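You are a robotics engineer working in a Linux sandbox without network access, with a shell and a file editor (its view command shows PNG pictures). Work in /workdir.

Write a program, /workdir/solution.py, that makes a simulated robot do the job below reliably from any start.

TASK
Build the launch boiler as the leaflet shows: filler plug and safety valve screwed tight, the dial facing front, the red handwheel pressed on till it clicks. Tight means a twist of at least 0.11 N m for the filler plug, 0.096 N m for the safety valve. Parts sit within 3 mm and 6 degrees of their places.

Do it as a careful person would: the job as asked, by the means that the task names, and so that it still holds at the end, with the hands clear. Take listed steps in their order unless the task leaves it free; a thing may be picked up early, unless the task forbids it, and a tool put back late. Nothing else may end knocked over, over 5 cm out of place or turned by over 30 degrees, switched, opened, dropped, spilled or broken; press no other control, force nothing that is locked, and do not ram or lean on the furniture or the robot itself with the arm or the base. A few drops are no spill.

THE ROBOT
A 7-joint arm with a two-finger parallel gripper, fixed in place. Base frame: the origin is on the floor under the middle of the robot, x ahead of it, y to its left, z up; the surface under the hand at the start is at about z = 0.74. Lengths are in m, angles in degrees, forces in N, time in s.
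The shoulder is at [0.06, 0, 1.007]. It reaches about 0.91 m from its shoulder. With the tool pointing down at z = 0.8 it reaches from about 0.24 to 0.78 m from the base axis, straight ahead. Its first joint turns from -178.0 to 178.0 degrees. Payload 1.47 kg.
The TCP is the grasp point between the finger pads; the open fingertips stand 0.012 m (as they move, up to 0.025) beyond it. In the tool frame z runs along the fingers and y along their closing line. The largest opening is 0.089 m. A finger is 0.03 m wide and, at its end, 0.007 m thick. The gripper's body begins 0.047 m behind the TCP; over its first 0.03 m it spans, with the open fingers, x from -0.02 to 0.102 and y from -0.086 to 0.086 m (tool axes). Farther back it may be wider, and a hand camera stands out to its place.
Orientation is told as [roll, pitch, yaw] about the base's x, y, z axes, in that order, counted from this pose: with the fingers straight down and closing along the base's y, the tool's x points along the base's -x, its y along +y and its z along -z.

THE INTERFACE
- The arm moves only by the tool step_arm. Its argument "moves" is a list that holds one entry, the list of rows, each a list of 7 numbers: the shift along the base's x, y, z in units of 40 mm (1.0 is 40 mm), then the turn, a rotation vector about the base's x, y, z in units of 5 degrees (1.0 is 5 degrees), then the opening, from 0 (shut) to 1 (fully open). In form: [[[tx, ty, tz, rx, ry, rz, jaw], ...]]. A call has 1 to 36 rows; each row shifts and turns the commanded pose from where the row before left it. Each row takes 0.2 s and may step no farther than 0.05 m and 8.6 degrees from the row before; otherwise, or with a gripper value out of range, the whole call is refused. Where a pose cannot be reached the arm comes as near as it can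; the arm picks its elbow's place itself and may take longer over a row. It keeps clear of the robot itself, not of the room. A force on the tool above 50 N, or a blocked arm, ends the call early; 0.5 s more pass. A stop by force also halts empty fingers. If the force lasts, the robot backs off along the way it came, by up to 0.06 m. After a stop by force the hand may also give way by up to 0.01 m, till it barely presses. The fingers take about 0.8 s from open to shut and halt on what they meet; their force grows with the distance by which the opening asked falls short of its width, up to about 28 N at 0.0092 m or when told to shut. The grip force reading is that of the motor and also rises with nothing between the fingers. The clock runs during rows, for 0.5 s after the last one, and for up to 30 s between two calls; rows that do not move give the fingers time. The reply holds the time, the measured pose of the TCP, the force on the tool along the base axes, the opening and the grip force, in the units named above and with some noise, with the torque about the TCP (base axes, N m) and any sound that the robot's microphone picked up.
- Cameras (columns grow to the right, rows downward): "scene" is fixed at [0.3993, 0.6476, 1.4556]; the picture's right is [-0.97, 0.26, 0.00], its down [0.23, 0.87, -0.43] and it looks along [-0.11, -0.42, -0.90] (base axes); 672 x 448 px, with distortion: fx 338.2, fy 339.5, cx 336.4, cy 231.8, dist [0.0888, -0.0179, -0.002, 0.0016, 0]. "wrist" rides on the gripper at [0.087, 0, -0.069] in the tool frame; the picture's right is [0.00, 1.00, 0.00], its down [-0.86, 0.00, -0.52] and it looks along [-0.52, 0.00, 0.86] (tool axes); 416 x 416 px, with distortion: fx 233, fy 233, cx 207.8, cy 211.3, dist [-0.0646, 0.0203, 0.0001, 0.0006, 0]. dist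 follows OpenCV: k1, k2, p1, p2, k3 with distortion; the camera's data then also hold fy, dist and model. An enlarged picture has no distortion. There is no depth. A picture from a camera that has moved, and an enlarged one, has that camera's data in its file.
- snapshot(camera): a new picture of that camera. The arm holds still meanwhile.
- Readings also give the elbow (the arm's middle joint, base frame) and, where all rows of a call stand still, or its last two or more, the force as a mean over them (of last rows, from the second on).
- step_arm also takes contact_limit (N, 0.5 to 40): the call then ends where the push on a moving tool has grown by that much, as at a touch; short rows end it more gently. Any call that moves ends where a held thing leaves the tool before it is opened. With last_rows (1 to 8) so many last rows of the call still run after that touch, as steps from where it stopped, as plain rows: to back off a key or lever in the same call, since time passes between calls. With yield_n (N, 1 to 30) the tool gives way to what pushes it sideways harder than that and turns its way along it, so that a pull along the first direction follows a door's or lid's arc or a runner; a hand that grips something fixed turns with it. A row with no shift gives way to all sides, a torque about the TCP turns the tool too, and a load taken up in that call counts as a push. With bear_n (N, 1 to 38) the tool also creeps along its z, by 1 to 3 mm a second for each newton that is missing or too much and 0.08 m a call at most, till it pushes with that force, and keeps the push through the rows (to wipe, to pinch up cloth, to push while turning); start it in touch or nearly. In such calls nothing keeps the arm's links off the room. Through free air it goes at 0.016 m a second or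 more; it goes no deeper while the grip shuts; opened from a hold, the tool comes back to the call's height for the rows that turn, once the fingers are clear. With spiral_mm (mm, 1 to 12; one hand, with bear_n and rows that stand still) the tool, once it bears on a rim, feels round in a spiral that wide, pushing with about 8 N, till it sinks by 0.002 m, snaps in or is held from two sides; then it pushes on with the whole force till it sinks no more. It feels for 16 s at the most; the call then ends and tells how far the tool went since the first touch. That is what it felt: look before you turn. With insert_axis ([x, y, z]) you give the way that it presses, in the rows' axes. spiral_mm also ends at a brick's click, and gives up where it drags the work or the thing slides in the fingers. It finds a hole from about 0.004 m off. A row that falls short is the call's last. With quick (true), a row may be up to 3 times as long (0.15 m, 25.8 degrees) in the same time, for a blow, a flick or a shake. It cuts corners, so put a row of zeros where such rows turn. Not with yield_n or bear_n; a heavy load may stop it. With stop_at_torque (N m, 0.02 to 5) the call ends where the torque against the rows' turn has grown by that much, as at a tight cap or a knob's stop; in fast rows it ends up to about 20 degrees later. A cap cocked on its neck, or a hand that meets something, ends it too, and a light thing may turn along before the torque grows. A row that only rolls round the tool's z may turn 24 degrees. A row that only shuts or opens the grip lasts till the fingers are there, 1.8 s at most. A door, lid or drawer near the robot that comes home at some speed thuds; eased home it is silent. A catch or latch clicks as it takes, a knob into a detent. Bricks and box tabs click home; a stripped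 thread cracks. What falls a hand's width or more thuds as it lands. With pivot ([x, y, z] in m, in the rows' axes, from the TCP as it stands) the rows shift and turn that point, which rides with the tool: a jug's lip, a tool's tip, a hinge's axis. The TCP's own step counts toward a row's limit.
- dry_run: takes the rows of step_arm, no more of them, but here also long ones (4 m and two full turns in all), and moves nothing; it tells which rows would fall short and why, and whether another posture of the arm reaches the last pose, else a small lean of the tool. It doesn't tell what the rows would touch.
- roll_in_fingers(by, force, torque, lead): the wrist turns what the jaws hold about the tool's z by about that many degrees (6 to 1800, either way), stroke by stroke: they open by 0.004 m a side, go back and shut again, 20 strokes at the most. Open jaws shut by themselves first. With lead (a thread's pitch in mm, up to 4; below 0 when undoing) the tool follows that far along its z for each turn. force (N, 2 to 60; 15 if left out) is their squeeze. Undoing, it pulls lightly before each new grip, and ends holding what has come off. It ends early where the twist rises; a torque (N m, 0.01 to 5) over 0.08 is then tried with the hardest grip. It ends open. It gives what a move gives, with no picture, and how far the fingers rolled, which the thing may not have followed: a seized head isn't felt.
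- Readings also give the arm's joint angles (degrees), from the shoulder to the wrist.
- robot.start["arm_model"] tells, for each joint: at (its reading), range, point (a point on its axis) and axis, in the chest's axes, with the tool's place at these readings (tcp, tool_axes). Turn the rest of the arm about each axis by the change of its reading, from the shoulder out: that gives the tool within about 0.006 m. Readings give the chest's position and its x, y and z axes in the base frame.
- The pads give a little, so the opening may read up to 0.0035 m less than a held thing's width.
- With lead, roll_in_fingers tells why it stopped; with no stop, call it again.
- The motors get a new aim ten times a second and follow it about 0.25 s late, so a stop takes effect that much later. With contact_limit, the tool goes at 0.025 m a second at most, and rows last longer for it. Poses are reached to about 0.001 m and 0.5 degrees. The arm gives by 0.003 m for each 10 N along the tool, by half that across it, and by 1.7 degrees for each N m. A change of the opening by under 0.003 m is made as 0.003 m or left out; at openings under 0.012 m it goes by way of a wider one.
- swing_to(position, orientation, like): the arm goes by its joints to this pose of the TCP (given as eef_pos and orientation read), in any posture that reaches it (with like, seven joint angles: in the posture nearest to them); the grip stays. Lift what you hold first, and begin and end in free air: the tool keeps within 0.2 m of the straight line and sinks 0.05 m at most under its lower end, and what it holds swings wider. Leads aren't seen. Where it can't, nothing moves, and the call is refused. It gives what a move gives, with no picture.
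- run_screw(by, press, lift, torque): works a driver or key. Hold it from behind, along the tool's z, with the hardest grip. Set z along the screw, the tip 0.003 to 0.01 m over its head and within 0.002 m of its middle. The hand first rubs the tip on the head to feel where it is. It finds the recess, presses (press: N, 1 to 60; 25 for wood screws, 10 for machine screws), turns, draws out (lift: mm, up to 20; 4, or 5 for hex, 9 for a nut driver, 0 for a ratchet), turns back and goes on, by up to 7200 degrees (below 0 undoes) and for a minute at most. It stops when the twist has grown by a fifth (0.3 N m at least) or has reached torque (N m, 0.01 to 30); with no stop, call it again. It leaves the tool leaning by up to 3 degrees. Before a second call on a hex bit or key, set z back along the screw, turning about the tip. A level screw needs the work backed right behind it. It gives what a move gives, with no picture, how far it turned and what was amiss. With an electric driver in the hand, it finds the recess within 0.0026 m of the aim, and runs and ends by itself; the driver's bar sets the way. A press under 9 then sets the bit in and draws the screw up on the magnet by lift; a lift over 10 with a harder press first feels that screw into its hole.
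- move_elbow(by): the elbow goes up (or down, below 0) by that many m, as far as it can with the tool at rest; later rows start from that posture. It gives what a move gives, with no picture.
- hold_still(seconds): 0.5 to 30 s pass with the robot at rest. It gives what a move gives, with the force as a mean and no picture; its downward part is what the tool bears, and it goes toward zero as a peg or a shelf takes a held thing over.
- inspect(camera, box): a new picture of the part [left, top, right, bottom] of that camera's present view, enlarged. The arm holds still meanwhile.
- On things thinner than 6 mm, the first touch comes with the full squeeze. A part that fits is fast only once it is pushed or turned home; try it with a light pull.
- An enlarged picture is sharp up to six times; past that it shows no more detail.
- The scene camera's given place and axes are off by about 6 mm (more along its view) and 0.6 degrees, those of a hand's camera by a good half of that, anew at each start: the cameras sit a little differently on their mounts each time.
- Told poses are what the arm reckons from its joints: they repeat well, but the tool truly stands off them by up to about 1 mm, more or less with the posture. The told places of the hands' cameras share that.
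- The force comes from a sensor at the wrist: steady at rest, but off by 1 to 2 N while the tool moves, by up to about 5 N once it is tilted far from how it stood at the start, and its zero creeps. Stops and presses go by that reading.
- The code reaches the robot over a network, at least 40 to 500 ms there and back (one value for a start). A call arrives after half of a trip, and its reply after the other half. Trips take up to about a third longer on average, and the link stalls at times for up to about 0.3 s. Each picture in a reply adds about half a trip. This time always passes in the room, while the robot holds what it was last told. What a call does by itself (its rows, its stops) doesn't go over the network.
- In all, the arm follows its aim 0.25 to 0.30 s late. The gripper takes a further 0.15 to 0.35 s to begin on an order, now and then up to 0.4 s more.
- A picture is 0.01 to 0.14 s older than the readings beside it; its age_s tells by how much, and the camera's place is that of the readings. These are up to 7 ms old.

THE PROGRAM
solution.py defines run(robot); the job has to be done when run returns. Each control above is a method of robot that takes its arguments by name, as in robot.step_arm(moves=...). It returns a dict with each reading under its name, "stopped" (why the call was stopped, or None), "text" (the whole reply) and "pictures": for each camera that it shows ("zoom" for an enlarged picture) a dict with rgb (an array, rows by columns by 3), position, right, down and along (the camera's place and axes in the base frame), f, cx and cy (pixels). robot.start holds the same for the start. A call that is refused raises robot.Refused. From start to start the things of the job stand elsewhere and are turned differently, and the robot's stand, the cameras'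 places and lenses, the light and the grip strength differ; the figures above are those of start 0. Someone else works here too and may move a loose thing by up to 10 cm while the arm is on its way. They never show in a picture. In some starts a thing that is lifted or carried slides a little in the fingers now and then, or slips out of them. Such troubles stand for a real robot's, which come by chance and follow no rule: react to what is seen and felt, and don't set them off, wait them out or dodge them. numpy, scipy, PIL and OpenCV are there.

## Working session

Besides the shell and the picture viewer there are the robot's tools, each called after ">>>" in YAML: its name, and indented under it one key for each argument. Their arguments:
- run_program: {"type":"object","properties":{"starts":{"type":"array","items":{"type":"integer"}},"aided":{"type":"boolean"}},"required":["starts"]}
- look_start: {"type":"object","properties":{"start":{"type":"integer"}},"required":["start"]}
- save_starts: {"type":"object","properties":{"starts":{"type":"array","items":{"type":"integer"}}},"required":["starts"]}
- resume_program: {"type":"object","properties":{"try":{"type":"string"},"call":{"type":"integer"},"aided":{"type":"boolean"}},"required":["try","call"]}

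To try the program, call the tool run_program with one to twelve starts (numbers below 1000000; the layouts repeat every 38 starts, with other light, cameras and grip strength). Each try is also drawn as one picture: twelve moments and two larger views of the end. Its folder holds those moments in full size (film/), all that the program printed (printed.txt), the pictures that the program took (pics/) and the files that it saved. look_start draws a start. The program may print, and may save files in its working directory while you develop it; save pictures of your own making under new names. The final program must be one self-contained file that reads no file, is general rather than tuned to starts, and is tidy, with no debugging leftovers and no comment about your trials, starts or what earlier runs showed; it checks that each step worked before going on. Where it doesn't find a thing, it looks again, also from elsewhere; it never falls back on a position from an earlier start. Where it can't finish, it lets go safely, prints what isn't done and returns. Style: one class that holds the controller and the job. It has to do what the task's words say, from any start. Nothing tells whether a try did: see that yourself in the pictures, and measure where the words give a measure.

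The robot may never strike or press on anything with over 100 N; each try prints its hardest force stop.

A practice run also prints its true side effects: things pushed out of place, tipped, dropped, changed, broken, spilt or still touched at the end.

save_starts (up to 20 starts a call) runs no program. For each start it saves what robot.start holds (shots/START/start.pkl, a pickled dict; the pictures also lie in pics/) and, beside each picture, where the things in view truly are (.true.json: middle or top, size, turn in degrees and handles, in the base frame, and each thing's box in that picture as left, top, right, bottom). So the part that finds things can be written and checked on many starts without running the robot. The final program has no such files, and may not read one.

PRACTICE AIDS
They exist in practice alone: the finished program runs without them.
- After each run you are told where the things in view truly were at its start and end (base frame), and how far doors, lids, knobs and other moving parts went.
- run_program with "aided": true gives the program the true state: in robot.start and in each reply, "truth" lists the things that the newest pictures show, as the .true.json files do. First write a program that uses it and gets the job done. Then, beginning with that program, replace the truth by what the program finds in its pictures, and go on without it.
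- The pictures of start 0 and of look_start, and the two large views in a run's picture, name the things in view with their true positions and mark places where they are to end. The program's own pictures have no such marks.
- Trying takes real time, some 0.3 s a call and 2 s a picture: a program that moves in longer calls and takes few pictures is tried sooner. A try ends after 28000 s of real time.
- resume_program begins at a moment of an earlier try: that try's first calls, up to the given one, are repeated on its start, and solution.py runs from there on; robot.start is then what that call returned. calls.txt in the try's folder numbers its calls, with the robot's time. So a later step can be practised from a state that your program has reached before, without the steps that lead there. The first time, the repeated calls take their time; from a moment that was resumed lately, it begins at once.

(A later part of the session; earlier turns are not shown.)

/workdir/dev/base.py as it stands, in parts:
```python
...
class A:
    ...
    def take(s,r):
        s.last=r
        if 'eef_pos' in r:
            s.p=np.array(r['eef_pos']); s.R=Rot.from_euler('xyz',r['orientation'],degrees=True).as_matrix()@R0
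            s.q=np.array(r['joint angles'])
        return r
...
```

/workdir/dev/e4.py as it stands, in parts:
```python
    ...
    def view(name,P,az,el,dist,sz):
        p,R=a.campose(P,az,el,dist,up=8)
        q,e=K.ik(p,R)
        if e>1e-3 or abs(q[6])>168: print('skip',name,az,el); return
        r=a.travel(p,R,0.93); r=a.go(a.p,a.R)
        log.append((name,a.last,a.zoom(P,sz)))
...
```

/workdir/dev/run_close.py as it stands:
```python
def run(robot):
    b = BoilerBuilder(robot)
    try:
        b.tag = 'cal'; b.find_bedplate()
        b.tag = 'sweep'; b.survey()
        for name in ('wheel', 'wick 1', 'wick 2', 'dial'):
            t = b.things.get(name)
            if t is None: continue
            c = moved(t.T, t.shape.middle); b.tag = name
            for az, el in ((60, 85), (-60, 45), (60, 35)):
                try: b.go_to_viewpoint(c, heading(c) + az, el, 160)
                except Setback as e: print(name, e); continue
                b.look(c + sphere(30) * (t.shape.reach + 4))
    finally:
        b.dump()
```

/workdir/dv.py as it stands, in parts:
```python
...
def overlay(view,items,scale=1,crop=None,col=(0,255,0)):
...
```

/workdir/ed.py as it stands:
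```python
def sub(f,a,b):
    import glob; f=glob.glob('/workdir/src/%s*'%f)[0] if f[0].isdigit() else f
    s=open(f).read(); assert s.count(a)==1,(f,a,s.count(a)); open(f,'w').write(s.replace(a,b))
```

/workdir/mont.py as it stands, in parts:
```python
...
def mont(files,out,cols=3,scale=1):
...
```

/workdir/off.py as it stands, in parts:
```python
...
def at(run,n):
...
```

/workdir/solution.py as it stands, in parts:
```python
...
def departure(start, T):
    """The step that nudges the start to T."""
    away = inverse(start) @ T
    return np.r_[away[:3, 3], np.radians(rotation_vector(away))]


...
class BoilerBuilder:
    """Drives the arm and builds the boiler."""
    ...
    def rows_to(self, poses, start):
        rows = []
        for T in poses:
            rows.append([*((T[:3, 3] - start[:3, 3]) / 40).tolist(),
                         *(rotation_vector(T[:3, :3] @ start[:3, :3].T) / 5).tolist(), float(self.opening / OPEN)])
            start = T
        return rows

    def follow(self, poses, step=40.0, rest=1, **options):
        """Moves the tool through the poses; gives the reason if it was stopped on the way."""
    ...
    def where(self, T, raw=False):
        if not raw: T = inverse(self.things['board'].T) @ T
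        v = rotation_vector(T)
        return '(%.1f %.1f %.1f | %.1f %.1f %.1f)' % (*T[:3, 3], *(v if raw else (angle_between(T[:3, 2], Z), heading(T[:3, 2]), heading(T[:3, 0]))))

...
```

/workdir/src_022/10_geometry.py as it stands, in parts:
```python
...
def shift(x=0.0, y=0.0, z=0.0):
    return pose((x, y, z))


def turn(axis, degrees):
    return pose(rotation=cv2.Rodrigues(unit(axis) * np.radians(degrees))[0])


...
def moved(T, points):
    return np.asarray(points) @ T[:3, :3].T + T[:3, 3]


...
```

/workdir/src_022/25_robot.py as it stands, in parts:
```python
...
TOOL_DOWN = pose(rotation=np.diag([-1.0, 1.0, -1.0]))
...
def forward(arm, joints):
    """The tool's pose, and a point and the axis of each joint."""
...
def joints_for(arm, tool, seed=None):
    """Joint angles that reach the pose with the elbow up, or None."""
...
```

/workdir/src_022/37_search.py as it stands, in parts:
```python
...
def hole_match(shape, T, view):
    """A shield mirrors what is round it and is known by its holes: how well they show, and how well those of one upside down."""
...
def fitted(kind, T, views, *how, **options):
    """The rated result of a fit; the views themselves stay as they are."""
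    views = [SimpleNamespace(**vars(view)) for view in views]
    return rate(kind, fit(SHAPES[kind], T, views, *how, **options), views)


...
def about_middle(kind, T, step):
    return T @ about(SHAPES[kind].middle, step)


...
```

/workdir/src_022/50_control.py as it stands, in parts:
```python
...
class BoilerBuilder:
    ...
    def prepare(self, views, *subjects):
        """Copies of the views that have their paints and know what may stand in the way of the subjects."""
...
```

```bash
cd /workdir; cat src/30_vision.py; cat dv.py
```

```text
# ------------------------------------------------------------------ pictures

PACKING = {np.dtype(np.uint8): 255, np.dtype(np.int16): 4096}


def stitched(tiles):
    """Enlarged pictures from one place, evened out in brightness and joined into one."""
    f = tiles[0]['f']
    spans = [((np.array([(0, 0), t['rgb'].shape[1::-1]]) - (t['cx'], t['cy'])) * f / t['f']) for t in tiles]
    low, high = np.min(spans, axis=(0, 1)), np.max(spans, axis=(0, 1))
    rgb = np.zeros((*np.round(high - low).astype(int)[::-1], 3), np.float32)
    for tile, span in zip(tiles, spans):
        part = cv2.warpAffine(tile['rgb'].astype(np.float32), np.c_[np.eye(2) * f / tile['f'], span[0] - low],
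                              rgb.shape[1::-1], borderValue=(np.nan,) * 3)
        both = (rgb[..., 1] > 0) & (part[..., 1] > 20) & (part[..., 1] < 230)
        if both.sum() > 200:
            part *= np.median(rgb[both, 1] / part[both, 1])
        rgb = np.where(np.isnan(part), rgb, part)
    return {**tiles[0], 'rgb': rgb, 'cx': -low[0], 'cy': -low[1]}


def packed(image, kind=np.uint8):
    """An image in whole numbers, which take less room; `sample` reads it back."""
    return np.rint(image * PACKING[np.dtype(kind)]).astype(kind)


def make_view(picture, lens):
    """An undistorted picture with its camera; `lens` is the correction to the camera's told pose."""
    told = pose(np.array(picture['position']) * 1000,
                Rotation.from_matrix(np.array([picture[k] for k in ('right', 'down', 'along')]).T).as_matrix())
    rgb = cv2.GaussianBlur(picture['rgb'].astype(np.float32), (0, 0), 0.7)
    red, green, blue = np.log(rgb + 25).transpose(2, 0, 1)
    tones = packed(np.dstack([(red + green + blue) / 3, 1.5 * (red - green), 1.2 * (green - blue)]), np.int16)
    return SimpleNamespace(filled=rgb.max(2) > 0, tones=tones, told=told, T=told @ lens, f=picture['f'],
                           centre=np.array([picture['cx'], picture['cy']]), size=np.array(rgb.shape[1::-1]),
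                           blockers=[], open=None, paints=None, play=1e-4)


def project(view, points):
    p = (np.asarray(points) - view.T[:3, 3]) @ view.T[:3, :3]
    return p[..., :2] / np.maximum(p[..., 2:], 1.0) * view.f + view.centre


def onto_level(view, pixels, height):
    """Where the rays through the pixels meet a level plane."""
    pixels = np.asarray(pixels, float)
    rays = np.concatenate([(pixels - view.centre) / view.f, np.ones_like(pixels[..., :1])], -1) @ view.T[:3, :3].T
    return view.T[:3, 3] + rays * (height - view.T[2, 3]) / np.minimum(rays[..., 2:], -1e-3)


def in_sight(view, points, margin=3):
    pixels = project(view, points)
    seen = ((pixels > margin) & (pixels < view.size - 1 - margin)).all(1)
    for shape, T in view.blockers:
        back = inverse(T)
        eye, p = moved(back, view.T[:3, 3]), moved(back, points)
        near = seen & (np.linalg.norm(np.cross(unit(p - eye), shape.middle - eye), axis=1) < shape.reach)
        if near.any():
            seen[near] = ~hidden(shape, eye, p[near])
    return seen


def sample(image, pixels):
    pixels = pixels.astype(np.float32)
    values = cv2.remap(image, pixels[..., 0], pixels[..., 1], cv2.INTER_LINEAR, borderMode=cv2.BORDER_REPLICATE)
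    return values / np.float32(PACKING[image.dtype])


def edges_in_view(shape, T, view):
    points, tangents = visible_edges(shape, moved(inverse(T), view.T[:3, 3]))
    world = moved(T, points)
    slant = np.linalg.norm(np.cross(tangents @ T[:3, :3].T, unit(world - view.T[:3, 3])), axis=1)
    seen = in_sight(view, world) & (slant > 0.25)
    return points[seen], tangents[seen]


def common_shift(merit, across):
    """The one shift in the picture, in steps of the search lines, that brings most of the model onto edges."""
    half = merit.shape[1] // 2
    shifts = np.mgrid[-half:half + 1, -half:half + 1].reshape(2, -1).T
    shifts = shifts[np.linalg.norm(shifts, axis=1) <= half]
    some = slice(None, None, 1 + len(merit) // 250)
    wide = cv2.GaussianBlur(cv2.dilate(merit[some].astype(np.float32) ** 2, np.ones((1, 3))), (5, 1), 0)
    total = np.take_along_axis(wide, np.rint(across[some] @ shifts.T).astype(int) + half, 1).mean(0)
    return shifts[(total * (1 - 0.1 * (shifts ** 2).sum(1) / half ** 2)).argmax()]


def match_edges(view, T, points, tangents, reach):
    """Looks across each model edge, up to `reach` mm, for the picture's edge.

    Gives the gaps in mm, their weights, and how the gaps change with the thing's and the camera's pose."""
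    C = inverse(view.T) @ T
    p, t = moved(C, points), tangents @ C[:3, :3].T
    pixels = p[:, :2] / p[:, 2:] * view.f + view.centre
    along = unit(t[:, :2] * p[:, 2:] - p[:, :2] * t[:, 2:])
    across = np.c_[-along[:, 1], along[:, 0]]
    pixel_size = p[:, 2] / view.f
    spread = max(reach / np.median(pixel_size), 1.5)
    stride = max(1.0, spread / 16)
    steps = np.arange(-np.ceil(spread / stride) - 2, np.ceil(spread / stride) + 3) * stride
    line = pixels[:, None] + steps[None, :, None] * across[:, None]
    side = max(1.5, min(4.0, 0.5 / np.median(pixel_size))) * along[:, None]
    strips = [sample(view.tones, line + k * side) for k in (-1, 0, 1)]
    strip = sum(strips) / 3
    strength = np.linalg.norm(strip[:, 2:] - strip[:, :-2], axis=2)
    slant = np.linalg.norm(strips[2] - strips[0], axis=2)[:, 1:-1] / np.linalg.norm(side[0])
    left, here, right = strength[:, :-2], strength[:, 1:-1], strength[:, 2:]
    merit = here / (here + 0.1) * (here >= left) * (here > right) * (slant[:, 1:-1] < 0.6 * here + 0.01)
    off = steps[2:-2] if reach < 2.5 else 2.5 * (steps[2:-2] - (across @ common_shift(merit, across) * stride)[:, None])
    best = (merit * np.exp(-(off / (0.7 * spread)) ** 2)).argmax(1)
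    pick = np.arange(len(best)), best
    fine = 0.5 * (right[pick] - left[pick]) / np.maximum(2 * here[pick] - left[pick] - right[pick], 1e-6)
    gaps = (steps[2:-2][best] + np.clip(fine, -0.5, 0.5) * stride) * pixel_size
    push = np.c_[across, -(across * p[:, :2]).sum(1) / p[:, 2]]
    own = push @ C[:3, :3]
    return SimpleNamespace(gaps=gaps, weights=merit[pick], pixel_size=pixel_size,
                           by_thing=np.c_[own, np.cross(points, own)], by_camera=-np.c_[push, np.cross(p, push)])


def robust(match, reach):
    scale = np.maximum(0.35 * reach, 0.6 * match.pixel_size)
    return match.weights / (1 + (match.gaps / scale) ** 2) ** 2


def fit(shape, T, views, reaches=(3, 2, 1.2, 0.7, 0.5), give=(5, 5, 5, 10, 10, 10), about=None):
    """Moves the model onto its edges in the views, and each view sideways as far as its play allows.

    `give` is the model's freedom (mm, degrees) along its own axes, or along those of the frame `about`."""
    own = np.eye(4) if about is None else inverse(about) @ T
    R = own[:3, :3]
    carry = np.block([[R, np.cross(own[:3, 3], R.T).T], [0 * R, R]]) / np.r_[give[:3], np.radians(give[3:])][:, None]
    stiffness = np.diag(np.r_[np.zeros(6), np.repeat([view.play for view in views], 2) ** -2.0])
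    stiffness[:6, :6] = carry.T @ carry
    start, slips = T, np.zeros(2 * len(views))
    for reach in reaches:
        seen = [(view, *edges_in_view(shape, T, view)) for view in views]
        for _ in range(3):
            H, g = stiffness.copy(), -stiffness @ np.r_[departure(start, T), slips]
            for k, (view, points, tangents) in enumerate(seen):
                if len(points) > 5:
                    m, columns = match_edges(view, T, points, tangents, reach), np.r_[0:6, 6 + 2 * k, 7 + 2 * k]
                    J, w = np.c_[m.by_thing, m.by_camera[:, :2]], robust(m, reach) / (0.4 + m.pixel_size) ** 2
                    H[np.ix_(columns, columns)] += (J.T * w) @ J
                    g[columns] += (J.T * w) @ m.gaps
            step = np.linalg.solve(H, g)
            T, slips = nudged(T, step[:6]), slips + step[6:]
            for view, slip in zip(views, step[6:].reshape(-1, 2)):
                view.T = view.T @ shift(*slip)
    return T


def edge_support(shape, T, views):
    """The share of the model's edges in sight that lie on an edge of the pictures, and their number."""
    found = count = 0
    for view in views:
        points, tangents = edges_in_view(shape, T, view)
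        if len(points) > 5:
            m = match_edges(view, T, points, tangents, 0.7)
            found += (np.minimum(m.weights / 0.4, 1) * (abs(m.gaps) < 0.35 + 0.5 * m.pixel_size)).sum()
            count += len(points)
    return found / max(count, 1), count


def fit_lens(things, views, lens, reaches, play=(4.0, 0.5)):
    """Fits the camera's seat on the hand together with the things, each a [shape, pose, views, give] list."""
    for view in views:
        view.T = view.told @ lens
    gives = np.array([np.repeat(play, 3)] + [thing[3] for thing in things], float) * np.repeat((1, np.pi / 180), 3)
    starts = [lens] + [thing[1] for thing in things]
    for reach in reaches:
        seen = [[(view, *edges_in_view(shape, T, view)) for view in own] for shape, T, own, _ in things]
        for _ in range(3):
            H = np.diag(gives.ravel() ** -2)
            g = -H @ np.concatenate([departure(start, T) for start, T in zip(starts, [lens] + [thing[1] for thing in things])])
            for k, (_, T, _, _) in enumerate(things):
                columns = np.r_[0:6, 6 + 6 * k:12 + 6 * k]
                for view, points, tangents in seen[k]:
                    if len(points) > 5:
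                        m = match_edges(view, T, points, tangents, reach)
                        J, w = np.c_[m.by_camera, m.by_thing], robust(m, reach) / (0.2 + m.pixel_size) ** 2
                        H[np.ix_(columns, columns)] += (J.T * w) @ J
                        g[columns] += (J.T * w) @ m.gaps
            step = np.linalg.solve(H, g)
            lens = nudged(lens, step[:6])
            for view in views:
                view.T = view.told @ lens
            for k, thing in enumerate(things):
                thing[1] = nudged(thing[1], step[6 + 6 * k:12 + 6 * k])
    return lens


import glob,pickle,json,sys,time
for _f in sorted(glob.glob('/workdir/src/[1-4]*.py')): exec(compile(open(_f).read(),_f,'exec'))
from mont import mont
np.set_printoptions(precision=2,suppress=True,linewidth=170)
def overlay(view,items,scale=1,crop=None,col=(0,255,0)):
    im=view.rgb[...,::-1].clip(0,255).astype(np.uint8); o=np.zeros(2)
    if crop is not None:
        c=project(view,crop[0]); h=crop[1]*view.f/np.linalg.norm(crop[0]-view.T[:3,3]); scale=crop[2]/(2*h); o=c-h
        im=cv2.warpAffine(im,np.array([[scale,0,-o[0]*scale],[0,scale,-o[1]*scale]]),(crop[2],crop[2]),flags=cv2.INTER_CUBIC)
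    else: im=cv2.warpAffine(im,np.array([[scale,0,0],[0,scale,0.]]),(int(im.shape[1]*scale),int(im.shape[0]*scale)),flags=cv2.INTER_CUBIC)
    for shape,T in items:
        p,t=edges_in_view(shape,T,view)
        for u in (project(view,moved(T,p))-o)*scale: cv2.circle(im,(int(u[0]*8),int(u[1]*8)),7,col,-1,cv2.LINE_AA,3)
    return im
def ortho(view,T,xr,yr,res,grid=5):
    "picture of plane z=0 of frame T with a mm grid"
    xs=np.arange(xr[0],xr[1],1/res); ys=np.arange(yr[1],yr[0],-1/res)
    P=np.stack([*np.meshgrid(xs,ys),np.zeros((len(ys),len(xs)))],-1)
    u=project(view,moved(T,P)).astype(np.float32)
    im=cv2.remap(view.rgb,u[...,0],u[...,1],cv2.INTER_CUBIC)[...,::-1].clip(0,255).astype(np.uint8).copy()
    for x in range(int(np.ceil(xr[0]/grid))*grid,int(xr[1]),grid):
        c=int(round((x-xr[0])*res))
        if x%(2*grid)==0: cv2.putText(im,str(x),(c-8,10),0,0.33,(255,255,0),1)
        for y in range(int(np.ceil(yr[0]/grid))*grid,int(yr[1]),grid):
            r=int(round((yr[1]-y)*res)); im[max(r-1,0):r+1,max(c-1,0):c+1]=(255,255,0) if (x%(2*grid)==0 and y%(2*grid)==0) else (255,0,255)
            if y%(2*grid)==0 and c<grid*res+1: cv2.putText(im,str(y),(0,r+3),0,0.33,(255,255,0),1)
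    return im
def show(T): return np.r_[T[:3,3],Rotation.from_matrix(T[:3,:3]).as_euler('xyz',degrees=True)]
def all_edges(shape,eye):
    global hidden
    h=hidden; hidden=lambda s,e,p,slack=0: np.zeros(len(p),bool)
    try: r=visible_edges(shape,eye,10**6)
    finally: hidden=h
    return r
def fitdims(build,par,inst,reaches=(2,1.5,1,0.7,0.5,0.4,0.4),sig=1.5):
    "inst: [T,views,give]"
    keys=list(par); x0=np.array([par[k] for k in keys],float); x=x0.copy(); n=len(keys)
    mk=lambda x: build(SimpleNamespace(**dict(zip(keys,x))))
    for reach in reaches:
        sh=mk(x); per=[mk(x+0.003*np.eye(n)[i]) for i in range(n)]
        H=np.zeros((n+6*len(inst),)*2); g=np.zeros(len(H)); H[:n,:n]=np.eye(n)/sig**2; g[:n]=(x0-x)/sig**2
        for k,it in enumerate(inst):
            it[0]=fit(sh,it[0],it[1],(reach,),it[2]); T=it[0]
            cols=np.r_[0:n,n+6*k:n+6*k+6]; H[cols[n:],cols[n:]]+=1/np.r_[it[2][:3],np.radians(it[2][3:])]**2
            for v in it[1]:
                eye=moved(inverse(T),v.T[:3,3]); p,t=all_edges(sh,eye)
                ok=~hidden(sh,eye,p)&in_sight(v,moved(T,p))&(np.linalg.norm(np.cross(t,unit(p-eye)),axis=1)>0.25)
                if ok.sum()<6: continue
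                m=match_edges(v,T,p[ok],t[ok],reach); J=np.zeros((ok.sum(),n))
                for i in range(n):
                    q=all_edges(per[i],eye)[0]; e=0.003
                    if len(q)!=len(p): q=all_edges(mk(x-0.003*np.eye(n)[i]),eye)[0]; e=-0.003
                    if len(q)==len(p): J[:,i]=((q-p)[ok]/e*m.by_thing[:,:3]).sum(1)
                J=np.c_[J,m.by_thing]; w=robust(m,reach)/(0.4+m.pixel_size)**2
                H[np.ix_(cols,cols)]+=(J.T*w)@J; g[cols]+=(J.T*w)@m.gaps
        d=np.linalg.solve(H,g); x+=d[:n]
        for k,it in enumerate(inst): it[0]=nudged(it[0],d[n+6*k:n+6*k+6])
    sd=np.sqrt(np.diag(np.linalg.inv(H)))[:n]
    print(' '.join('%s=%.1f%s'%(k,v,'?' if s>0.4 else '') for k,v,s in zip(keys,x,sd)),'| sup',[round(float(edge_support(mk(x),it[0],it[1])[0]),2) for it in inst])
    return mk(x)
def multistart(shape,c,views,tilt,n=24,give=(8,8,8,20,20,20)):
    best=[]
    for a in np.arange(n)*360/n:
        T=pose(c)@turn(Z,a)@turn(Y,tilt)@pose(-shape.middle)
        T=fit(shape,T,views,(5,4,3,2,1.2,0.7),give); best.append((edge_support(shape,T,views)[0],a,T))
    return max(best,key=lambda b:b[0])[2]
def stream(run):
    f=open(glob.glob('/workdir/runs/%s/log.pkl'%run)[0],'rb'); out=[]
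    while 1:
        try: out.append(pickle.load(f))
        except EOFError: return out
def as_view(k,lens=None):
    p=dict(k['picture'])
    if p['rgb'].ndim<3: p['rgb']=cv2.imdecode(p['rgb'],1)
    v=make_view(p,k['lens'] if lens is None else lens); v.rgb=p['rgb'].clip(0,255).astype(np.uint8); v.tool=k['tool']; v.width=k['width']; v.tag=k['tag']; v.k=k
    v.blockers=[(hand_model(round(v.width,1)),v.tool)]; return v
def load(run,lens=None,tags=None):
    S=stream(run); d=S[-1]
    kept=d.pop('kept') if 'kept' in d else [k for k in S if 'picture' in k]
    return d,[as_view(k,d['lens'] if lens is None else lens) for k in kept if tags is None or k['tag'].startswith(tags)]
KIND={'ceramic wick':'wick','spirit burner':'burner','brass steam dome':'dome','pressure dial':'dial','black funnel':'funnel','copper funnel top':'funnel top','oil separator':'separator','black separator top':'separator top','filler plug':'plug','black boiler saddle':'saddle','pierced side shield':'shield','copper boiler barrel':'barrel','copper exhaust bend':'bend'}
def truth(s):
    from tab import T
    return [(KIND[x['name']],np.array(x['centre'])*1000,x['tilt'],x['yaw']) for x in T[s%38]]
def survey(s,steady=True):
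    d,vs=load('*_start%d'%s if s not in (0,2,3,4,5,7,10,17,20,27,32,35) else '013_start%d'%s,tags='sweep'); B=d['things']['board']; wide=vs[1::2]; vs=vs[::2]
    wood=wood_tone(vs,B)
    for v in vs+wide: v.paints=paint_maps(v,wood)
    if steady:
        for v in vs: fit_lens([[SHAPES['board'],B,[v],(1e-3,)*6],[SHAPES['bedplate'],d['things']['bedplate'],[v],(1e-3,)*6]],[v],d['lens'],(4,2.5,1.5,1),(0.7,0.15))
    return d,B,vs,wide
```

```bash
cd /workdir && cat > e_now.py <<'EOF'
from ed import sub
sub('37', """        values = np.array([maps.take(row[:, None] + offsets, mode='clip') for row in index])
        total = total + values[:, :70].mean(1, dtype=np.float32) + 0.5 * values[:, 70:].mean(1, dtype=np.float32)
""", """        total = total + np.array([weights @ maps.take(row[:, None] + offsets, mode='clip') for row in index])
""")
sub('37', """    total = 0
    for patch in patches:
""", """    total, weights = 0, np.float32([1 / 70] * 70 + [0.5 / 30] * 30)
    for patch in patches:
""")
EOF
python3 e_now.py; sed -i 's/^_s=sightings/import dv; _s=sightings/; s/^b.survey()/dv.sightings=sightings; b.survey()/' t40.py; python3 t40.py 022_start155 | grep -v found
```

```text
loaded VmPeak:472 VmSize:471 VmHWM:92 VmRSS:91
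[(np.int64(1177), np.int64(803)), (np.int64(416), np.int64(416)), (np.int64(1177), np.int64(800)), (np.int64(416), np.int64(416)), (np.int64(1177), np.int64(800)), (np.int64(416), np.int64(416)), (np.int64(1184), np.int64(800)), (np.int64(416), np.int64(416)), (np.int64(1184), np.int64(800)), (np.int64(416), np.int64(416)), (np.int64(810), np.int64(801)), (np.int64(416), np.int64(416))] VmPeak:581 VmSize:573 VmHWM:204 VmRSS:197
separator VmPeak:709 VmSize:666 VmHWM:222 VmRSS:222 6
burner VmPeak:709 VmSize:653 VmHWM:244 VmRSS:209 11
dome VmPeak:709 VmSize:665 VmHWM:244 VmRSS:221 13
funnel top VmPeak:709 VmSize:665 VmHWM:244 VmRSS:221 14
separator top VmPeak:709 VmSize:671 VmHWM:244 VmRSS:227 15
dial VmPeak:711 VmSize:708 VmHWM:266 VmRSS:264 29
valve VmPeak:711 VmSize:708 VmHWM:266 VmRSS:264 31
wheel VmPeak:711 VmSize:708 VmHWM:266 VmRSS:264 31
plug VmPeak:711 VmSize:708 VmHWM:266 VmRSS:264 34
wick VmPeak:711 VmSize:708 VmHWM:266 VmRSS:264 34
funnel VmPeak:711 VmSize:708 VmHWM:266 VmRSS:264 36
VmPeak:711 VmSize:708 VmHWM:266 VmRSS:264 CacheInfo(hits=146191, misses=3241, maxsize=None, currsize=3241)
```

```bash
cd /workdir && sed -n 169,178p runs/022_start158/calls.txt | cut -c1-250; cat > t41.py <<'EOF'
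from off import *
b=at('022_start158',44)
print(b.arm.limits.T)
for q in ([101,-6,2,171,-114,46,163],[106,-6,-4,171,-112,44,153],[107,-1,-4,169,-115,47,159],[107,2,-2,168,-115,47,159],[88.6, -12.0, 0.3, 111.3, 0.1, 80.8, -91.1]):
    T,p,a=forward(b.arm,np.array(q,float)); print(T[:3,3].round(),T[:3,2],'\n',p.round().tolist())
for r in (240,280,320,400):
    print(r,joints_for(b.arm,shift(r,0,800)@TOOL_DOWN),joints_for(b.arm,shift(0,r,800)@turn(Z,90)@TOOL_DOWN))
EOF
python3 t41.py; cat dev/resume.py; grep -h "travel:" runs/019*/log.txt runs/02*/log.txt | cut -c1-150 | grep -v "no clear" | head -40
```

```text
169 301.2 s step_arm
170 308.7 s step_arm
171 310.1 s step_arm
172 310.9 s step_arm
173 311.9 s step_arm
174 312.6 s step_arm
175 313.6 s step_arm
176 314.6 s step_arm
177 316.2 s step_arm
178 324.6 s step_arm
[[-171. -112. -171.   26. -171.  -91. -171.]
 [ 171.  114.  171.  177.  171.  174.  171.]]
[106. 311. 788.] [ 0.54  0.6  -0.59] 
 [[60.0, 0.0, 1007.0], [60.0, 0.0, 1007.0], [66.0, -30.0, 1298.0], [54.0, 21.0, 1304.0], [18.0, 180.0, 993.0], [18.0, 180.0, 993.0], [25.0, 221.0, 877.0]]
[104. 303. 781.] [ 0.53  0.56 -0.63] 
 [[60.0, 0.0, 1007.0], [60.0, 0.0, 1007.0], [68.0, -29.0, 1298.0], [57.0, 22.0, 1304.0], [21.0, 181.0, 993.0], [21.0, 181.0, 993.0], [24.0, 219.0, 876.0]]
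[107. 313. 774.] [ 0.55  0.58 -0.6 ] 
 [[60.0, 0.0, 1007.0], [60.0, 0.0, 1007.0], [61.0, -5.0, 1300.0], [50.0, 46.0, 1301.0], [16.0, 189.0, 982.0], [16.0, 189.0, 982.0], [25.0, 226.0, 864.0]]
[ 98. 311. 763.] [ 0.53  0.58 -0.62] 
 [[60.0, 0.0, 1007.0], [60.0, 0.0, 1007.0], [57.0, 10.0, 1300.0], [43.0, 60.0, 1298.0], [9.0, 192.0, 974.0], [9.0, 192.0, 974.0], [18.0, 224.0, 856.0]]
[  68.  416. 1079.] [-0. -0. -1.] 
 [[60.0, 0.0, 1007.0], [60.0, 0.0, 1007.0], [58.0, -61.0, 1294.0], [59.0, -10.0, 1304.0], [66.0, 341.0, 1326.0], [66.0, 341.0, 1326.0], [68.0, 417.0, 1229.0]]
240 None [ 104.01  -25.33   -0.    172.88    0.02   32.43 -165.99]
280 None [ 102.07  -15.85   -0.    165.54    0.01   30.31 -167.93]
320 None [ 100.6    -8.03    0.    158.03    0.01   30.   -169.4 ]
400 None None

class Counted:
    def __init__(self, robot): self._r = robot; self.calls = 0; self.start = robot.start; self.Refused = robot.Refused
    def __getattr__(self, name):
        f = getattr(self._r, name)
        def call(**k):
            self.calls += 1
            return f(**k)
        return call


def resumed(robot, run, after):
    import pickle
    np.set_printoptions(precision=2, suppress=True, linewidth=200)
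    f = open('/workdir/runs/%s/log.pkl' % run, 'rb')
    while 1:
        c = pickle.load(f)
        if c.get('checkpoint') == after: break
    b = BoilerBuilder.__new__(BoilerBuilder); vars(b).update(c['state']); b.robot = Counted(robot); b.robot.calls = c['call']
    b.things = {n: SimpleNamespace(shape=SHAPES[t['kind']], **t) for n, t in b.things.items()}
    if not hasattr(b, 'camera'): b.camera = pickle.load(open('/workdir/shots/%d/start.pkl' % int(run.split('start')[1]), 'rb'))['pictures']['wrist']
    b.kept = -1
    b.note(b.robot.hold_still(seconds=0.5))
    return b
[299 621s p66] travel: None 5.4 [ 70.  31. -26. 101.  17.  52.  -8.] [ 47.  27.   0. 102.   0.  51.   2.]
[822 1624s p148] travel: None 11.8 [-43. -46.  72. 134.  27.  78. 115.] [ 40. -11.  -1. 134. -11.  74. 151.]
[1246 2627s p212] travel: None 14.9 [ 65.  54.  -3.  44.   2.  82. 132.] [ 64.  56.  -0.  37.  -0.  86. 133.]
[637 1093s p108] travel: None 6.9 [  36.   20.   -2.  126.  -51.   19. -132.] [  39.   19.   -5.  126.  -50.   19. -132.]
[793 1338s p119] travel: None 5.8 [  16.   45.   28.   90.   51.   70. -124.] [  33.   42.    4.   88.   65.   80. -129.]
[1283 2269s p195] travel: None 5.1 [ 67.  47. -13.  39.   2. 101. 134.] [ 62.  46.  -0.  41.  -7. 101. 137.]
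[818 1761s p153] travel: None 15.0 [80. 49. -3. 60. -8. 54. 31.] [ 79.  48.  -1.  59. -11.  55.  32.]
[439 823s p94] travel: None 5.0 [ 44.  26. -14. 110.  10.  47.  53.] [ 31.  25.   0. 110.   1.  46.  60.]
[733 1564s p141] travel: None 13.5 [ 84.  48.   9.  60. -27.  67.  78.] [ 90.  48.  -1.  57. -19.  68.  74.]
[1020 2068s p205] travel: None 5.1 [  53.    1.   13.  112.  -15.   62. -111.] [  67.   -0.   -1.  113.  -15.   61. -111.]
[751 1555s p142] travel: None 15.2 [ 65.  54.  -3.  45.   2.  82. 133.] [ 64.  56.  -0.  39.  -0.  86. 133.]
[788 1796s p156] travel: None 14.1 [ 88.  52.   5.  57. -36.  66.  85.] [ 92.  52.  -2.  54. -29.  67.  81.]
[799 1638s p157] travel: None 10.4 [ 37.  54.  20.  50. -25.  85. 125.] [ 46.  53.  -1.  48.  -9.  84. 118.]
[461 944s p96] travel: None 5.1 [  19.   29.   -0.  101.  -20.   42. -110.] [  20.   30.   -2.  100.  -20.   42. -111.]
[753 1745s p142] travel: None 12.1 [ 25.   0.  48. 125. -17.  69. 138.] [ 73.  -0.  -1. 123. -16.  71. 137.]
[729 1743s p140] travel: None 14.1 [ 75.  44.  15.  66. -32.  66.  80.] [ 85.  44.  -1.  64. -20.  66.  75.]
[727 1581s p141] travel: None 13.1 [ 77.  55.   9.  45. -27.  85. 104.] [ 81.  56.  -1.  41. -19.  87. 101.]
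[312 673s p77] travel: None 5.1 [ 69.  67. -55.  49.  24.  64.  60.] [ 47.  59.  -2.  46. -29.  66.  79.]
[170 337s p41] travel: None 8.6 [ 26.  20. -10. 118.   6.  42. -18.] [ 16.  20.   0. 119.   1.  41. -15.]
[174 345s p41] travel: None 7.9 [ 16.  19.  -0. 119.   1.  42. -15.] [ 16.  20.   0. 119.   1.  41. -15.]
[178 353s p41] travel: None 7.6 [ 15.  19.   1. 118.   1.  42. -15.] [ 16.  20.   0. 119.   1.  41. -15.]
[200 440s p48] travel: None 8.6 [ 21.  19.  -5. 119.   5.  42. -13.] [ 16.  20.   0. 119.   3.  41. -11.]
[204 448s p48] travel: None 8.0 [ 15.  19.   1. 119.   2.  42. -11.] [ 16.  20.   0. 119.   3.  41. -11.]
[208 456s p48] travel: None 8.1 [ 14.  19.   2. 119.   2.  42. -11.] [ 16.  20.   0. 119.   3.  41. -11.]
[850 1880s p165] travel: None 13.8 [ 83.  48.  10.  56. -28.  81. 108.] [ 89.  49.  -1.  54. -19.  82. 103.]
[330 698s p74] travel: None 5.1 [ 50.  14.   5. 111.  14.  45. 126.] [ 54.  15.   1. 110.  15.  46. 124.]
[1119 2465s p308] travel: None 13.7 [ 94.  52.  14.  57. -32.  67.  80.] [102.  51.  -1.  55. -19.  67.  74.]
[759 1465s p158] travel: None 5.7 [ 20.  -4. -13. 127.   0.  58. -52.] [  8.  -4.   0. 127.   0.  57. -53.]
[999 2113s p200] travel: None 11.0 [-41. -43.  71. 135.  25.  77. 118.] [ 40. -11.  -1. 134. -11.  74. 151.]
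[1042 2206s p252] travel: None 16.3 [ 75.  49.   6.  61. -16.  54.  35.] [ 79.  48.  -1.  59. -10.  56.  32.]
[1170 2652s p292] travel: None 16.0 [ 76.  56. -29.  46.  24.  82. 125.] [ 64.  56.  -0.  38.  -0.  86. 133.]
[171 310s p44] travel: None 7.8 [ 106.   -6.   -4.  171. -112.   44.  153.] [ 101.   -6.    2.  171. -114.   46.  163.]
[173 312s p44] travel: stopped in row 2: the force on the tool passed its limit at 50 N (the readings are from after the stop); the commanded pose is 
[175 314s p44] travel: stopped in row 2: the force on the tool passed its limit at 60 N (the readings are from after the stop); the commanded pose is 
[176 315s p44] travel: None 131.1 [ 107.   -0.   -2.  169. -115.   47.  159.] [ 89.  -0.  -1. 129. -11.  69. 155.]
[929 1795s p175] travel: None 5.5 [  10.   25.   28.  109.   18.   54. -110.] [  34.   23.    2.  108.   30.   58. -118.]
[905 1869s p197] travel: None 15.1 [ 76.  27.   3.  89. -18.  76. 132.] [ 78.  27.  -1.  87. -16.  79. 131.]
```

```bash
cd /workdir && cat > dev/x3.py <<'EOF'


def run(robot):
    import time
    b = BoilerBuilder(robot)
    np.set_printoptions(precision=1, suppress=True, linewidth=200)
    def dry(q, back=0):
        T = forward(b.arm, np.array(q, float))[0]
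        way = [forward(b.arm, k)[0] for k in np.linspace(b.joints, np.array(q, float), 12)[1:]] + [T @ shift(z=-z) for z in range(10, back + 1, 10)]
        r = robot.dry_run(moves=[b.rows_to(way, b.aim)])
        print(q, T[:3, 3], {k: v for k, v in r.items() if k not in ('text', 'pictures')} if back == 1 else '', r['text'][:700])
    dry([64, 56, 0, 37, 0, 86, 133], 1)
    dry([79, 48, -1, 59, -11, 55, 32])
    dry([101, -6, 2, 171, -114, 46, 163], 30)
    dry([104, -25, 0, 172, 0, 32, -100], 30)
    dry([40, -11, -1, 134, -11, 74, 151])
    for q in ([64, 56, 0, 37, 0, 86, 133], [79, 48, -1, 59, -11, 55, 32]):
        T = forward(b.arm, np.array(q, float))[0]
        way = [forward(b.arm, k)[0] for k in np.linspace(b.joints, np.array(q, float), 12)[1:]]
        if T[2, 3] < 880: continue
        print(b.follow(way), departure(T, b.tool), b.joints, b.reply['text'][:900])
        print(b.follow([T], rest=4), departure(T, b.tool), b.joints, b.reply['text'][:900])
EOF
cat src/*.py dev/keep.py dev/x3.py > solution.py; grep -B3 -A3 "travel: None 15.2" runs/02*/log.txt | cut -c1-200
```

```text
runs/020_start118/log.txt-[748 1546s p142] heard  snap
runs/020_start118/log.txt-[748 1546s p142] press 21 [ 0.6  0.6 -1.7] [-5.8 -4.6 20.4] True
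runs/020_start118/log.txt-[750 1549s p142] == done wheel cpu 128
runs/020_start118/log.txt:[751 1555s p142] travel: None 15.2 [ 65.  54.  -3.  45.   2.  82. 133.] [ 64.  56.  -0.  39.  -0.  86. 133.]
runs/020_start118/log.txt-[759 1575s p145] located separator (-279.1 63.9 0.2 | 0.1 -120.1 43.7) s0.90 i0.88 o0.02 moved 1.1
runs/020_start118/log.txt-[759 1575s p145] plan separator final cost 0.9 pitch 0 w36 open 49/49 tip [ 0.  0. 31.] lean 0 0
runs/020_start118/log.txt-[762 1583s p146] hover (-278.8 63.5 0.6 | 0.3 -100.0 43.2) s0.91 last 0.97
```

>>> run_program:
  starts: [158]

```text
start 158: the program ran to its end; ended at 16 s after 9 calls; force stops 0; side effects: none; picture: runs/023_start158/film.png
truly, at the start (base frame, m): spirit burner middle [0.217, 0.38, 0.764], turned -151.0 degrees; ceramic wick middle [0.234, 0.326, 0.76], turned -92.0 degrees; black boiler saddle middle [0.324, 0.501, 0.781], turned -45.0 degrees; pierced side shield middle [0.163, 0.46, 0.777], turned -45.0 degrees; ceramic wick middle [0.126, 0.335, 0.746], turned -42.0 degrees; black boiler saddle middle [0.283, 0.542, 0.781], turned -45.0 degrees; pierced side shield middle [0.199, 0.496, 0.777], turned -45.0 degrees; copper boiler barrel middle [0.335, 0.226, 0.793], turned -45.0 degrees; brass steam dome middle [0.658, -0.036, 0.755], turned -130.0 degrees; pressure dial middle [0.603, 0.132, 0.778], turned -45.0 degrees; black funnel middle [0.671, 0.233, 0.792], turned 47.0 degrees; copper funnel top middle [0.614, 0.199, 0.762], turned 0.0 degrees; oil separator middle [0.206, 0.597, 0.783], turned -14.0 degrees; black separator top middle [0.556, 0.08, 0.765], turned -45.0 degrees; copper exhaust bend middle [0.5, 0.033, 0.777], turned -45.0 degrees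; filler plug middle [0.559, 0.177, 0.765], turned -45.0 degrees
truly, at the end (base frame, m): spirit burner middle [0.217, 0.38, 0.764], turned -151.0 degrees; black boiler saddle middle [0.324, 0.501, 0.781], turned -45.0 degrees; pierced side shield middle [0.163, 0.46, 0.777], turned -45.0 degrees; black boiler saddle middle [0.283, 0.542, 0.781], turned -45.0 degrees; pierced side shield middle [0.199, 0.496, 0.777], turned -45.0 degrees; copper boiler barrel middle [0.335, 0.226, 0.793], turned -45.0 degrees; brass steam dome middle [0.658, -0.036, 0.755], turned -130.0 degrees; pressure dial middle [0.603, 0.132, 0.778], turned -45.0 degrees; black funnel middle [0.671, 0.233, 0.792], turned 47.0 degrees; copper funnel top middle [0.614, 0.199, 0.762], turned 0.0 degrees; oil separator middle [0.206, 0.597, 0.783], turned -14.0 degrees; black separator top middle [0.556, 0.08, 0.765], turned -45.0 degrees; copper exhaust bend middle [0.5, 0.033, 0.777], turned -45.0 degrees; filler plug middle [0.559, 0.177, 0.765], turned -45.0 degrees; safety valve middle [0.509, 0.127, 0.77], turned -45.0 degrees; red handwheel middle [0.671, 0.08, 0.757], turned -116.0 degrees
th the tool turned by [6.0, 7.0, 12.0] degrees about the base axes)
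[104, -25, 0, 172, 0, 32, -100] [ -1.9 248.  804.2]  would fall short: row 11 (row 11: the arm would meet the robot's body; short by 0.009 m and 1.0 degrees; no clear posture reaches the last pose from here; it does with the tool turned by [-14.0, -6.0, 0.0] degrees about the base axes)
[40, -11, -1, 134, -11, 74, 151] [340.4 174.5 928. ]  every row is in reach
None [-0.4  0.5  0.4 -0.   0.   0. ] [ 72.3  58.6 -25.9  34.9  22.1  88.5 126.9] time: 7.7
eef_pos: [0.3656, 0.6281, 0.941]
orientation: [-0.5, -0.6, 110.9]
wrist_force: [-0.1, -0.3, 0.0]
ft_torque: [0.04, -0.02, 0.0]
width: 0.0888
grasp_force: 0.0
joint angles: [72.3, 58.6, -25.9, 34.9, 22.1, 88.5, 126.9]
elbow: [0.165, 0.2551, 1.1191]
joints allow a turn about the tool's z of: [50.0, -310.0]
chest position: [-0.0001, -0.0, 1.007]
chest axes: [[1.0, 0.0, 0.0], [0.0, 1.0, 0.0], [0.0, 0.0, 1.0]]
None [-0.1  0.5  0.4 -0.   0.   0. ] [ 72.3  58.6 -25.9  35.   22.1  88.5 126.8] time: 9.3
eef_pos: [0.3657, 0.6279, 0.941]
orientation: [-0.5, -0.6, 111.0]
wrist_force: [-0.1, -0.3, 0.0]
mean force: [-0.13, -0.27, -0.02]
ft_torque: [0.05, -0.02, -0.01]
width: 0.0888
grasp_force: 0.2
joint angles: [72.3, 58.6, -25.9, 35.0, 22.1, 88.5, 126.8]
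elbow: [0.165, 0.2551, 1.1191]
joints allow a turn about the tool's z of: [50.0, -310.0]
chest position: [-0.0001, -0.0, 1.007]
chest axes: [[1.0, 0.0, 0.0], [0.0, 1.0, 0.0], [0.0, 0.0, 1.0]]
None [-1.1 -0.6 -0.2 -0.   0.   0. ] [ 87.3  48.6 -15.8  59.6   2.2  54.4  26.4] time: 14.5
eef_pos: [0.2416, 0.73, 0.9298]
orientation: [0.6, 20.9, -128.6]
wrist_force: [-0.2, -0.5, 0.5]
ft_torque: [0.06, -0.01, 0.0]
width: 0.0888
grasp_force: 0.0
joint angles: [87.3, 48.6, -15.8, 59.6, 2.2, 54.4, 26.4]
elbow: [0.086, 0.2521, 1.163]
joints allow a turn about the tool's z of: [160.0, -220.0]
chest position: [-0.0001, -0.0, 1.007]
chest axes: [[1.0, 0.0, 0.0], [0.0, 1.0, 0.0], [0.0, 0.0, 1.0]]
None [-1.1 -0.3 -0.2 -0.   0.   0. ] [ 87.3  48.6 -15.8  59.6   2.3  54.4  26.5] time: 16.1
eef_pos: [0.2418, 0.7299, 0.9298]
orientation: [0.6, 20.9, -128.7]
wrist_force: [-0.3, -0.6, 0.5]
mean force: [-0.22, -0.52, 0.49]
ft_torque: [0.07, -0.02, 0.01]
width: 0.0888
grasp_force: 0.1
joint angles: [87.3, 48.6, -15.8, 59.6, 2.3, 54.4, 26.5]
elbow: [0.086, 0.2521, 1.163]
joints allow a turn about the tool's z of: [160.0, -220.0]
chest position: [-0.0001, -0.0, 1.007]
chest axes: [[1.0, 0.0, 0.0], [0.0, 1.0, 0.0], [0.0, 0.0, 1.0]]
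```

```bash
cd /workdir && head -c 2200 runs/023_start158/printed.txt; echo; sed -n 748,753p runs/020_start118/calls.txt; for r in 020_start118 020_start119; do grep -B2 "travel: None 1" runs/$r/log.txt | cut -c1-150; done; grep -B1 "travel: None 1" runs/02*/log.txt | grep -v "travel:\|^--" | cut -c1-150
```

```text
[64, 56, 0, 37, 0, 86, 133] [366.2 627.9 941.4] {'stopped': None, 'every row is in reach': ''} every row is in reach
[79, 48, -1, 59, -11, 55, 32] [242.7 730.5 930. ]  every row is in reach
[101, -6, 2, 171, -114, 46, 163] [106.  310.9 788.2]  would fall short: row 13, 14 (row 13: the arm would meet the robot's body; short by 0.01 m and 0.0 degrees; no clear posture reaches the last pose from here; it does with the tool turned by [6.0, 7.0, 12.0] degrees about the base axes)
[104, -25, 0, 172, 0, 32, -100] [ -1.9 248.  804.2]  would fall short: row 11 (row 11: the arm would meet the robot's body; short by 0.009 m and 1.0 degrees; no clear posture reaches the last pose from here; it does with the tool turned by [-14.0, -6.0, 0.0] degrees about the base axes)
[40, -11, -1, 134, -11, 74, 151] [340.4 174.5 928. ]  every row is in reach
None [-0.4  0.5  0.4 -0.   0.   0. ] [ 72.3  58.6 -25.9  34.9  22.1  88.5 126.9] time: 7.7
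eef_pos: [0.3656, 0.6281, 0.941]
orientation: [-0.5, -0.6, 110.9]
wrist_force: [-0.1, -0.3, 0.0]
ft_torque: [0.04, -0.02, 0.0]
width: 0.0888
grasp_force: 0.0
joint angles: [72.3, 58.6, -25.9, 34.9, 22.1, 88.5, 126.9]
elbow: [0.165, 0.2551, 1.1191]
joints allow a turn about the tool's z of: [50.0, -310.0]
chest position: [-0.0001, -0.0, 1.007]
chest axes: [[1.0, 0.0, 0.0], [0.0, 1.0, 0.0], [0.0, 0.0, 1.0]]
None [-0.1  0.5  0.4 -0.   0.   0. ] [ 72.3  58.6 -25.9  35.   22.1  88.5 126.8] time: 9.3
eef_pos: [0.3657, 0.6279, 0.941]
orientation: [-0.5, -0.6, 111.0]
wrist_force: [-0.1, -0.3, 0.0]
mean force: [-0.13, -0.27, -0.02]
ft_torque: [0.05, -0.02, -0.01]
width: 0.0888
grasp_force: 0.2
joint angles: [72.3, 58.6, -25.9, 35.0, 22.1, 88.5, 126.8]
elbow: [0.165, 0.2551, 1.1191]
joints allow a turn about the tool's z of: [50.0, -310.0]
chest position: [-0.0001, -0.0, 1.007]
chest axes: [[1.0, 0.0, 0.0], [0.0, 1.0, 0.0], [0.0, 0.0, 1.0]]
None [-1.1 -0.6 -0.2 -0.   0.   0. ] [ 87.3  48.6 -15.8  59.6   2.2  54.4  26.4] time: 14.5
eef_pos: [0.2416, 0.73, 0.9298]
orientation: [0.6, 20.9, -128.6]
wrist_force: [-0.2, -0.5, 0.5]
ft_torque: [0.06, -0.01, 0.0]
width: 0.0888
grasp_force: 0.0
joint angles: [87.3, 48.6, -15.8, 59.6, 2.2, 54.4, 26.4]
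elbow: [0.086,
748 1546.0 s step_arm
749 1547.4 s step_arm
750 1548.8 s step_arm
751 1555.2 s step_arm
752 1557.2 s step_arm
753 1558.2 s swing_to
[748 1546s p142] press 21 [ 0.6  0.6 -1.7] [-5.8 -4.6 20.4] True
[750 1549s p142] == done wheel cpu 128
[751 1555s p142] travel: None 15.2 [ 65.  54.  -3.  45.   2.  82. 133.] [ 64.  56.  -0.  39.  -0.  86. 133.]
[784 1785s p156] press 21 [ 1.2  0.9 -1.4] [-3.4 -5.4 19.8] True
[786 1788s p156] == done wheel cpu 135
[788 1796s p156] travel: None 14.1 [ 88.  52.   5.  57. -36.  66.  85.] [ 92.  52.  -2.  54. -29.  67.  81.]
runs/020_start116/log.txt-[816 1756s p153] == done wheel cpu 149
runs/020_start117/log.txt-[731 1558s p141] == done wheel cpu 120
runs/020_start118/log.txt-[750 1549s p142] == done wheel cpu 128
runs/020_start119/log.txt-[786 1788s p156] == done wheel cpu 135
runs/020_start121/log.txt-[797 1631s p157] == done wheel cpu 161
runs/020_start131/log.txt-[751 1737s p142] == done wheel cpu 149
runs/020_start133/log.txt-[727 1736s p140] == done wheel cpu 124
runs/020_start134/log.txt-[725 1574s p141] == done wheel cpu 128
runs/020_start146/log.txt-[848 1873s p165] == done wheel cpu 175
runs/022_start152/log.txt-[1117 2458s p308] == done wheel cpu 248
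runs/022_start153/log.txt-[997 2104s p200] == done wheel cpu 233
runs/022_start154/log.txt-[1041 2202s p252] == done wheel cpu 234
runs/022_start156/log.txt-[1169 2645s p292] == done wheel cpu 254
runs/022_start158/log.txt-the arm did not get there: stopped in row 2: the force on the tool passed its limit at 60 N (the readings are from after the
runs/022_start161/log.txt-[904 1863s p197] == done wheel cpu 190
```

```bash
cd /workdir && cat > t42.py <<'EOF'
from off import *
ims=[]
for run,n in (('022_start158',128),('022_start158',149),('022_start158',172),('022_start158',125)):
    b=at(run,n); p=b.things['shield 1']; views=b.prepare([b.view(n-1),b.view(n)],p)
    for v in views: v.play=0.6
    print(run,n,'prior',b.where(p.T))
    fits=[]
    for step in [np.eye(4),turn(X,180),shift(8),shift(-8),shift(9)@turn(X,180),shift(-9)@turn(X,180)]:
        one=fitted('shield',about_middle('shield',p.T,step),views,(4,3,2,1.2,0.7),(8,8,8,15,15,15)); fits.append(one)
        print('  ',b.where(one.T),'s%.2f i%.2f o%.2f w%.1f'%(one.support,one.inside,one.outside,one.worth),[hole_match(p.shape,one.T,v) and np.round(hole_match(p.shape,one.T,v),2) for v in one.views])
    for v in views: ims.append(overlay(v,[],crop=(moved(p.T,p.shape.middle),70,420)))
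mont(ims,'v/a.png',4)
EOF
python3 t42.py
```

```text
022_start158 128 prior (-72.4 -55.2 62.3 | 90.0 89.8 179.6)
   (-72.4 -55.5 62.0 | 90.0 89.8 179.5) s0.78 i0.38 o0.36 w15.3 [None, array([0.38, 0.36], dtype=float32)]
   (-72.1 -5.2 62.2 | 90.0 -90.4 179.6) s0.70 i0.24 o0.45 w-10.8 [None, array([0.24, 0.45], dtype=float32)]
   (-73.8 -55.5 51.1 | 89.9 89.3 179.0) s0.65 i0.32 o0.35 w6.2 [None, array([0.32, 0.35], dtype=float32)]
   (-71.0 -55.6 72.2 | 89.9 89.9 179.2) s0.69 i0.33 o0.40 w2.7 [None, array([0.33, 0.4 ], dtype=float32)]
   (-73.1 -5.4 52.1 | 90.2 -90.0 179.0) s0.62 i0.39 o0.33 w13.5 [None, array([0.39, 0.33], dtype=float32)]
   (-68.0 -5.8 68.1 | 89.9 -90.1 -179.8) s0.58 i0.57 o0.35 w21.9 [None, array([0.57, 0.35], dtype=float32)]
022_start158 149 prior (73.9 -53.2 61.5 | 89.8 89.9 0.8)
   (73.8 -53.5 53.2 | 90.2 89.8 -1.3) s0.62 i0.39 o0.63 w-10.3 [array([0.39, 0.63], dtype=float32), None]
   (74.2 -3.5 52.8 | 89.8 -90.3 -1.0) s0.70 i0.54 o0.55 w12.4 [array([0.54, 0.55], dtype=float32), None]
   (73.9 -53.5 52.8 | 90.2 89.7 -1.0) s0.68 i0.43 o0.65 w-16.1 [array([0.43, 0.65], dtype=float32), None]
   (73.2 -53.9 68.6 | 89.3 89.7 2.8) s0.68 i0.76 o0.57 w34.8 [array([0.76, 0.57], dtype=float32), None]
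   (74.2 -3.5 52.6 | 89.8 -90.3 -1.1) s0.70 i0.53 o0.55 w11.0 [array([0.53, 0.55], dtype=float32), None]
   (73.3 -2.9 68.6 | 89.5 -90.0 -2.0) s0.66 i0.48 o0.64 w-6.9 [array([0.48, 0.64], dtype=float32), None]
022_start158 172 prior (72.5 -3.8 61.1 | 89.7 -90.2 -1.6)
   (71.1 -5.0 62.2 | 89.8 -89.6 -0.7) s0.83 i0.65 o0.59 w20.7 [array([0.65, 0.59], dtype=float32), None]
   (71.4 -55.1 62.4 | 90.2 90.4 -0.7) s0.78 i0.48 o0.75 w-19.3 [array([0.48, 0.75], dtype=float32), None]
   (73.4 -5.2 51.9 | 89.8 -89.8 -0.9) s0.65 i0.00 o0.00 w8.4 [None, None]
   (71.1 -5.0 62.3 | 89.8 -89.6 -0.7) s0.83 i0.65 o0.58 w21.2 [array([0.65, 0.58], dtype=float32), None]
   (73.6 -55.2 52.4 | 90.3 90.3 -0.9) s0.68 i0.00 o0.00 w9.1 [None, None]
   (71.4 -55.0 62.5 | 90.2 90.4 -0.7) s0.78 i0.48 o0.76 w-20.9 [array([0.48, 0.76], dtype=float32), None]
022_start158 125 prior (-74.1 -54.3 62.1 | 89.8 89.7 178.6)
   (-72.4 -55.2 62.2 | 89.9 89.8 179.6) s0.78 i0.39 o0.34 w19.2 [None, array([0.39, 0.34], dtype=float32)]
   (-72.2 -5.1 62.3 | 90.0 -90.3 179.5) s0.71 i0.22 o0.50 w-19.4 [None, array([0.22, 0.5 ], dtype=float32)]
   (-75.4 -55.2 52.7 | 89.9 89.9 179.4) s0.56 i0.28 o0.33 w3.1 [None, array([0.28, 0.33], dtype=float32)]
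   (-71.4 -55.4 69.9 | 89.9 89.9 179.3) s0.63 i0.29 o0.35 w3.9 [None, array([0.29, 0.35], dtype=float32)]
   (-75.4 -5.5 55.2 | 90.6 -90.0 176.7) s0.59 i0.56 o0.33 w24.8 [None, array([0.56, 0.33], dtype=float32)]
   (-71.0 -5.4 71.5 | 90.4 -90.1 178.0) s0.61 i0.41 o0.36 w12.5 [None, array([0.41, 0.36], dtype=float32)]
```

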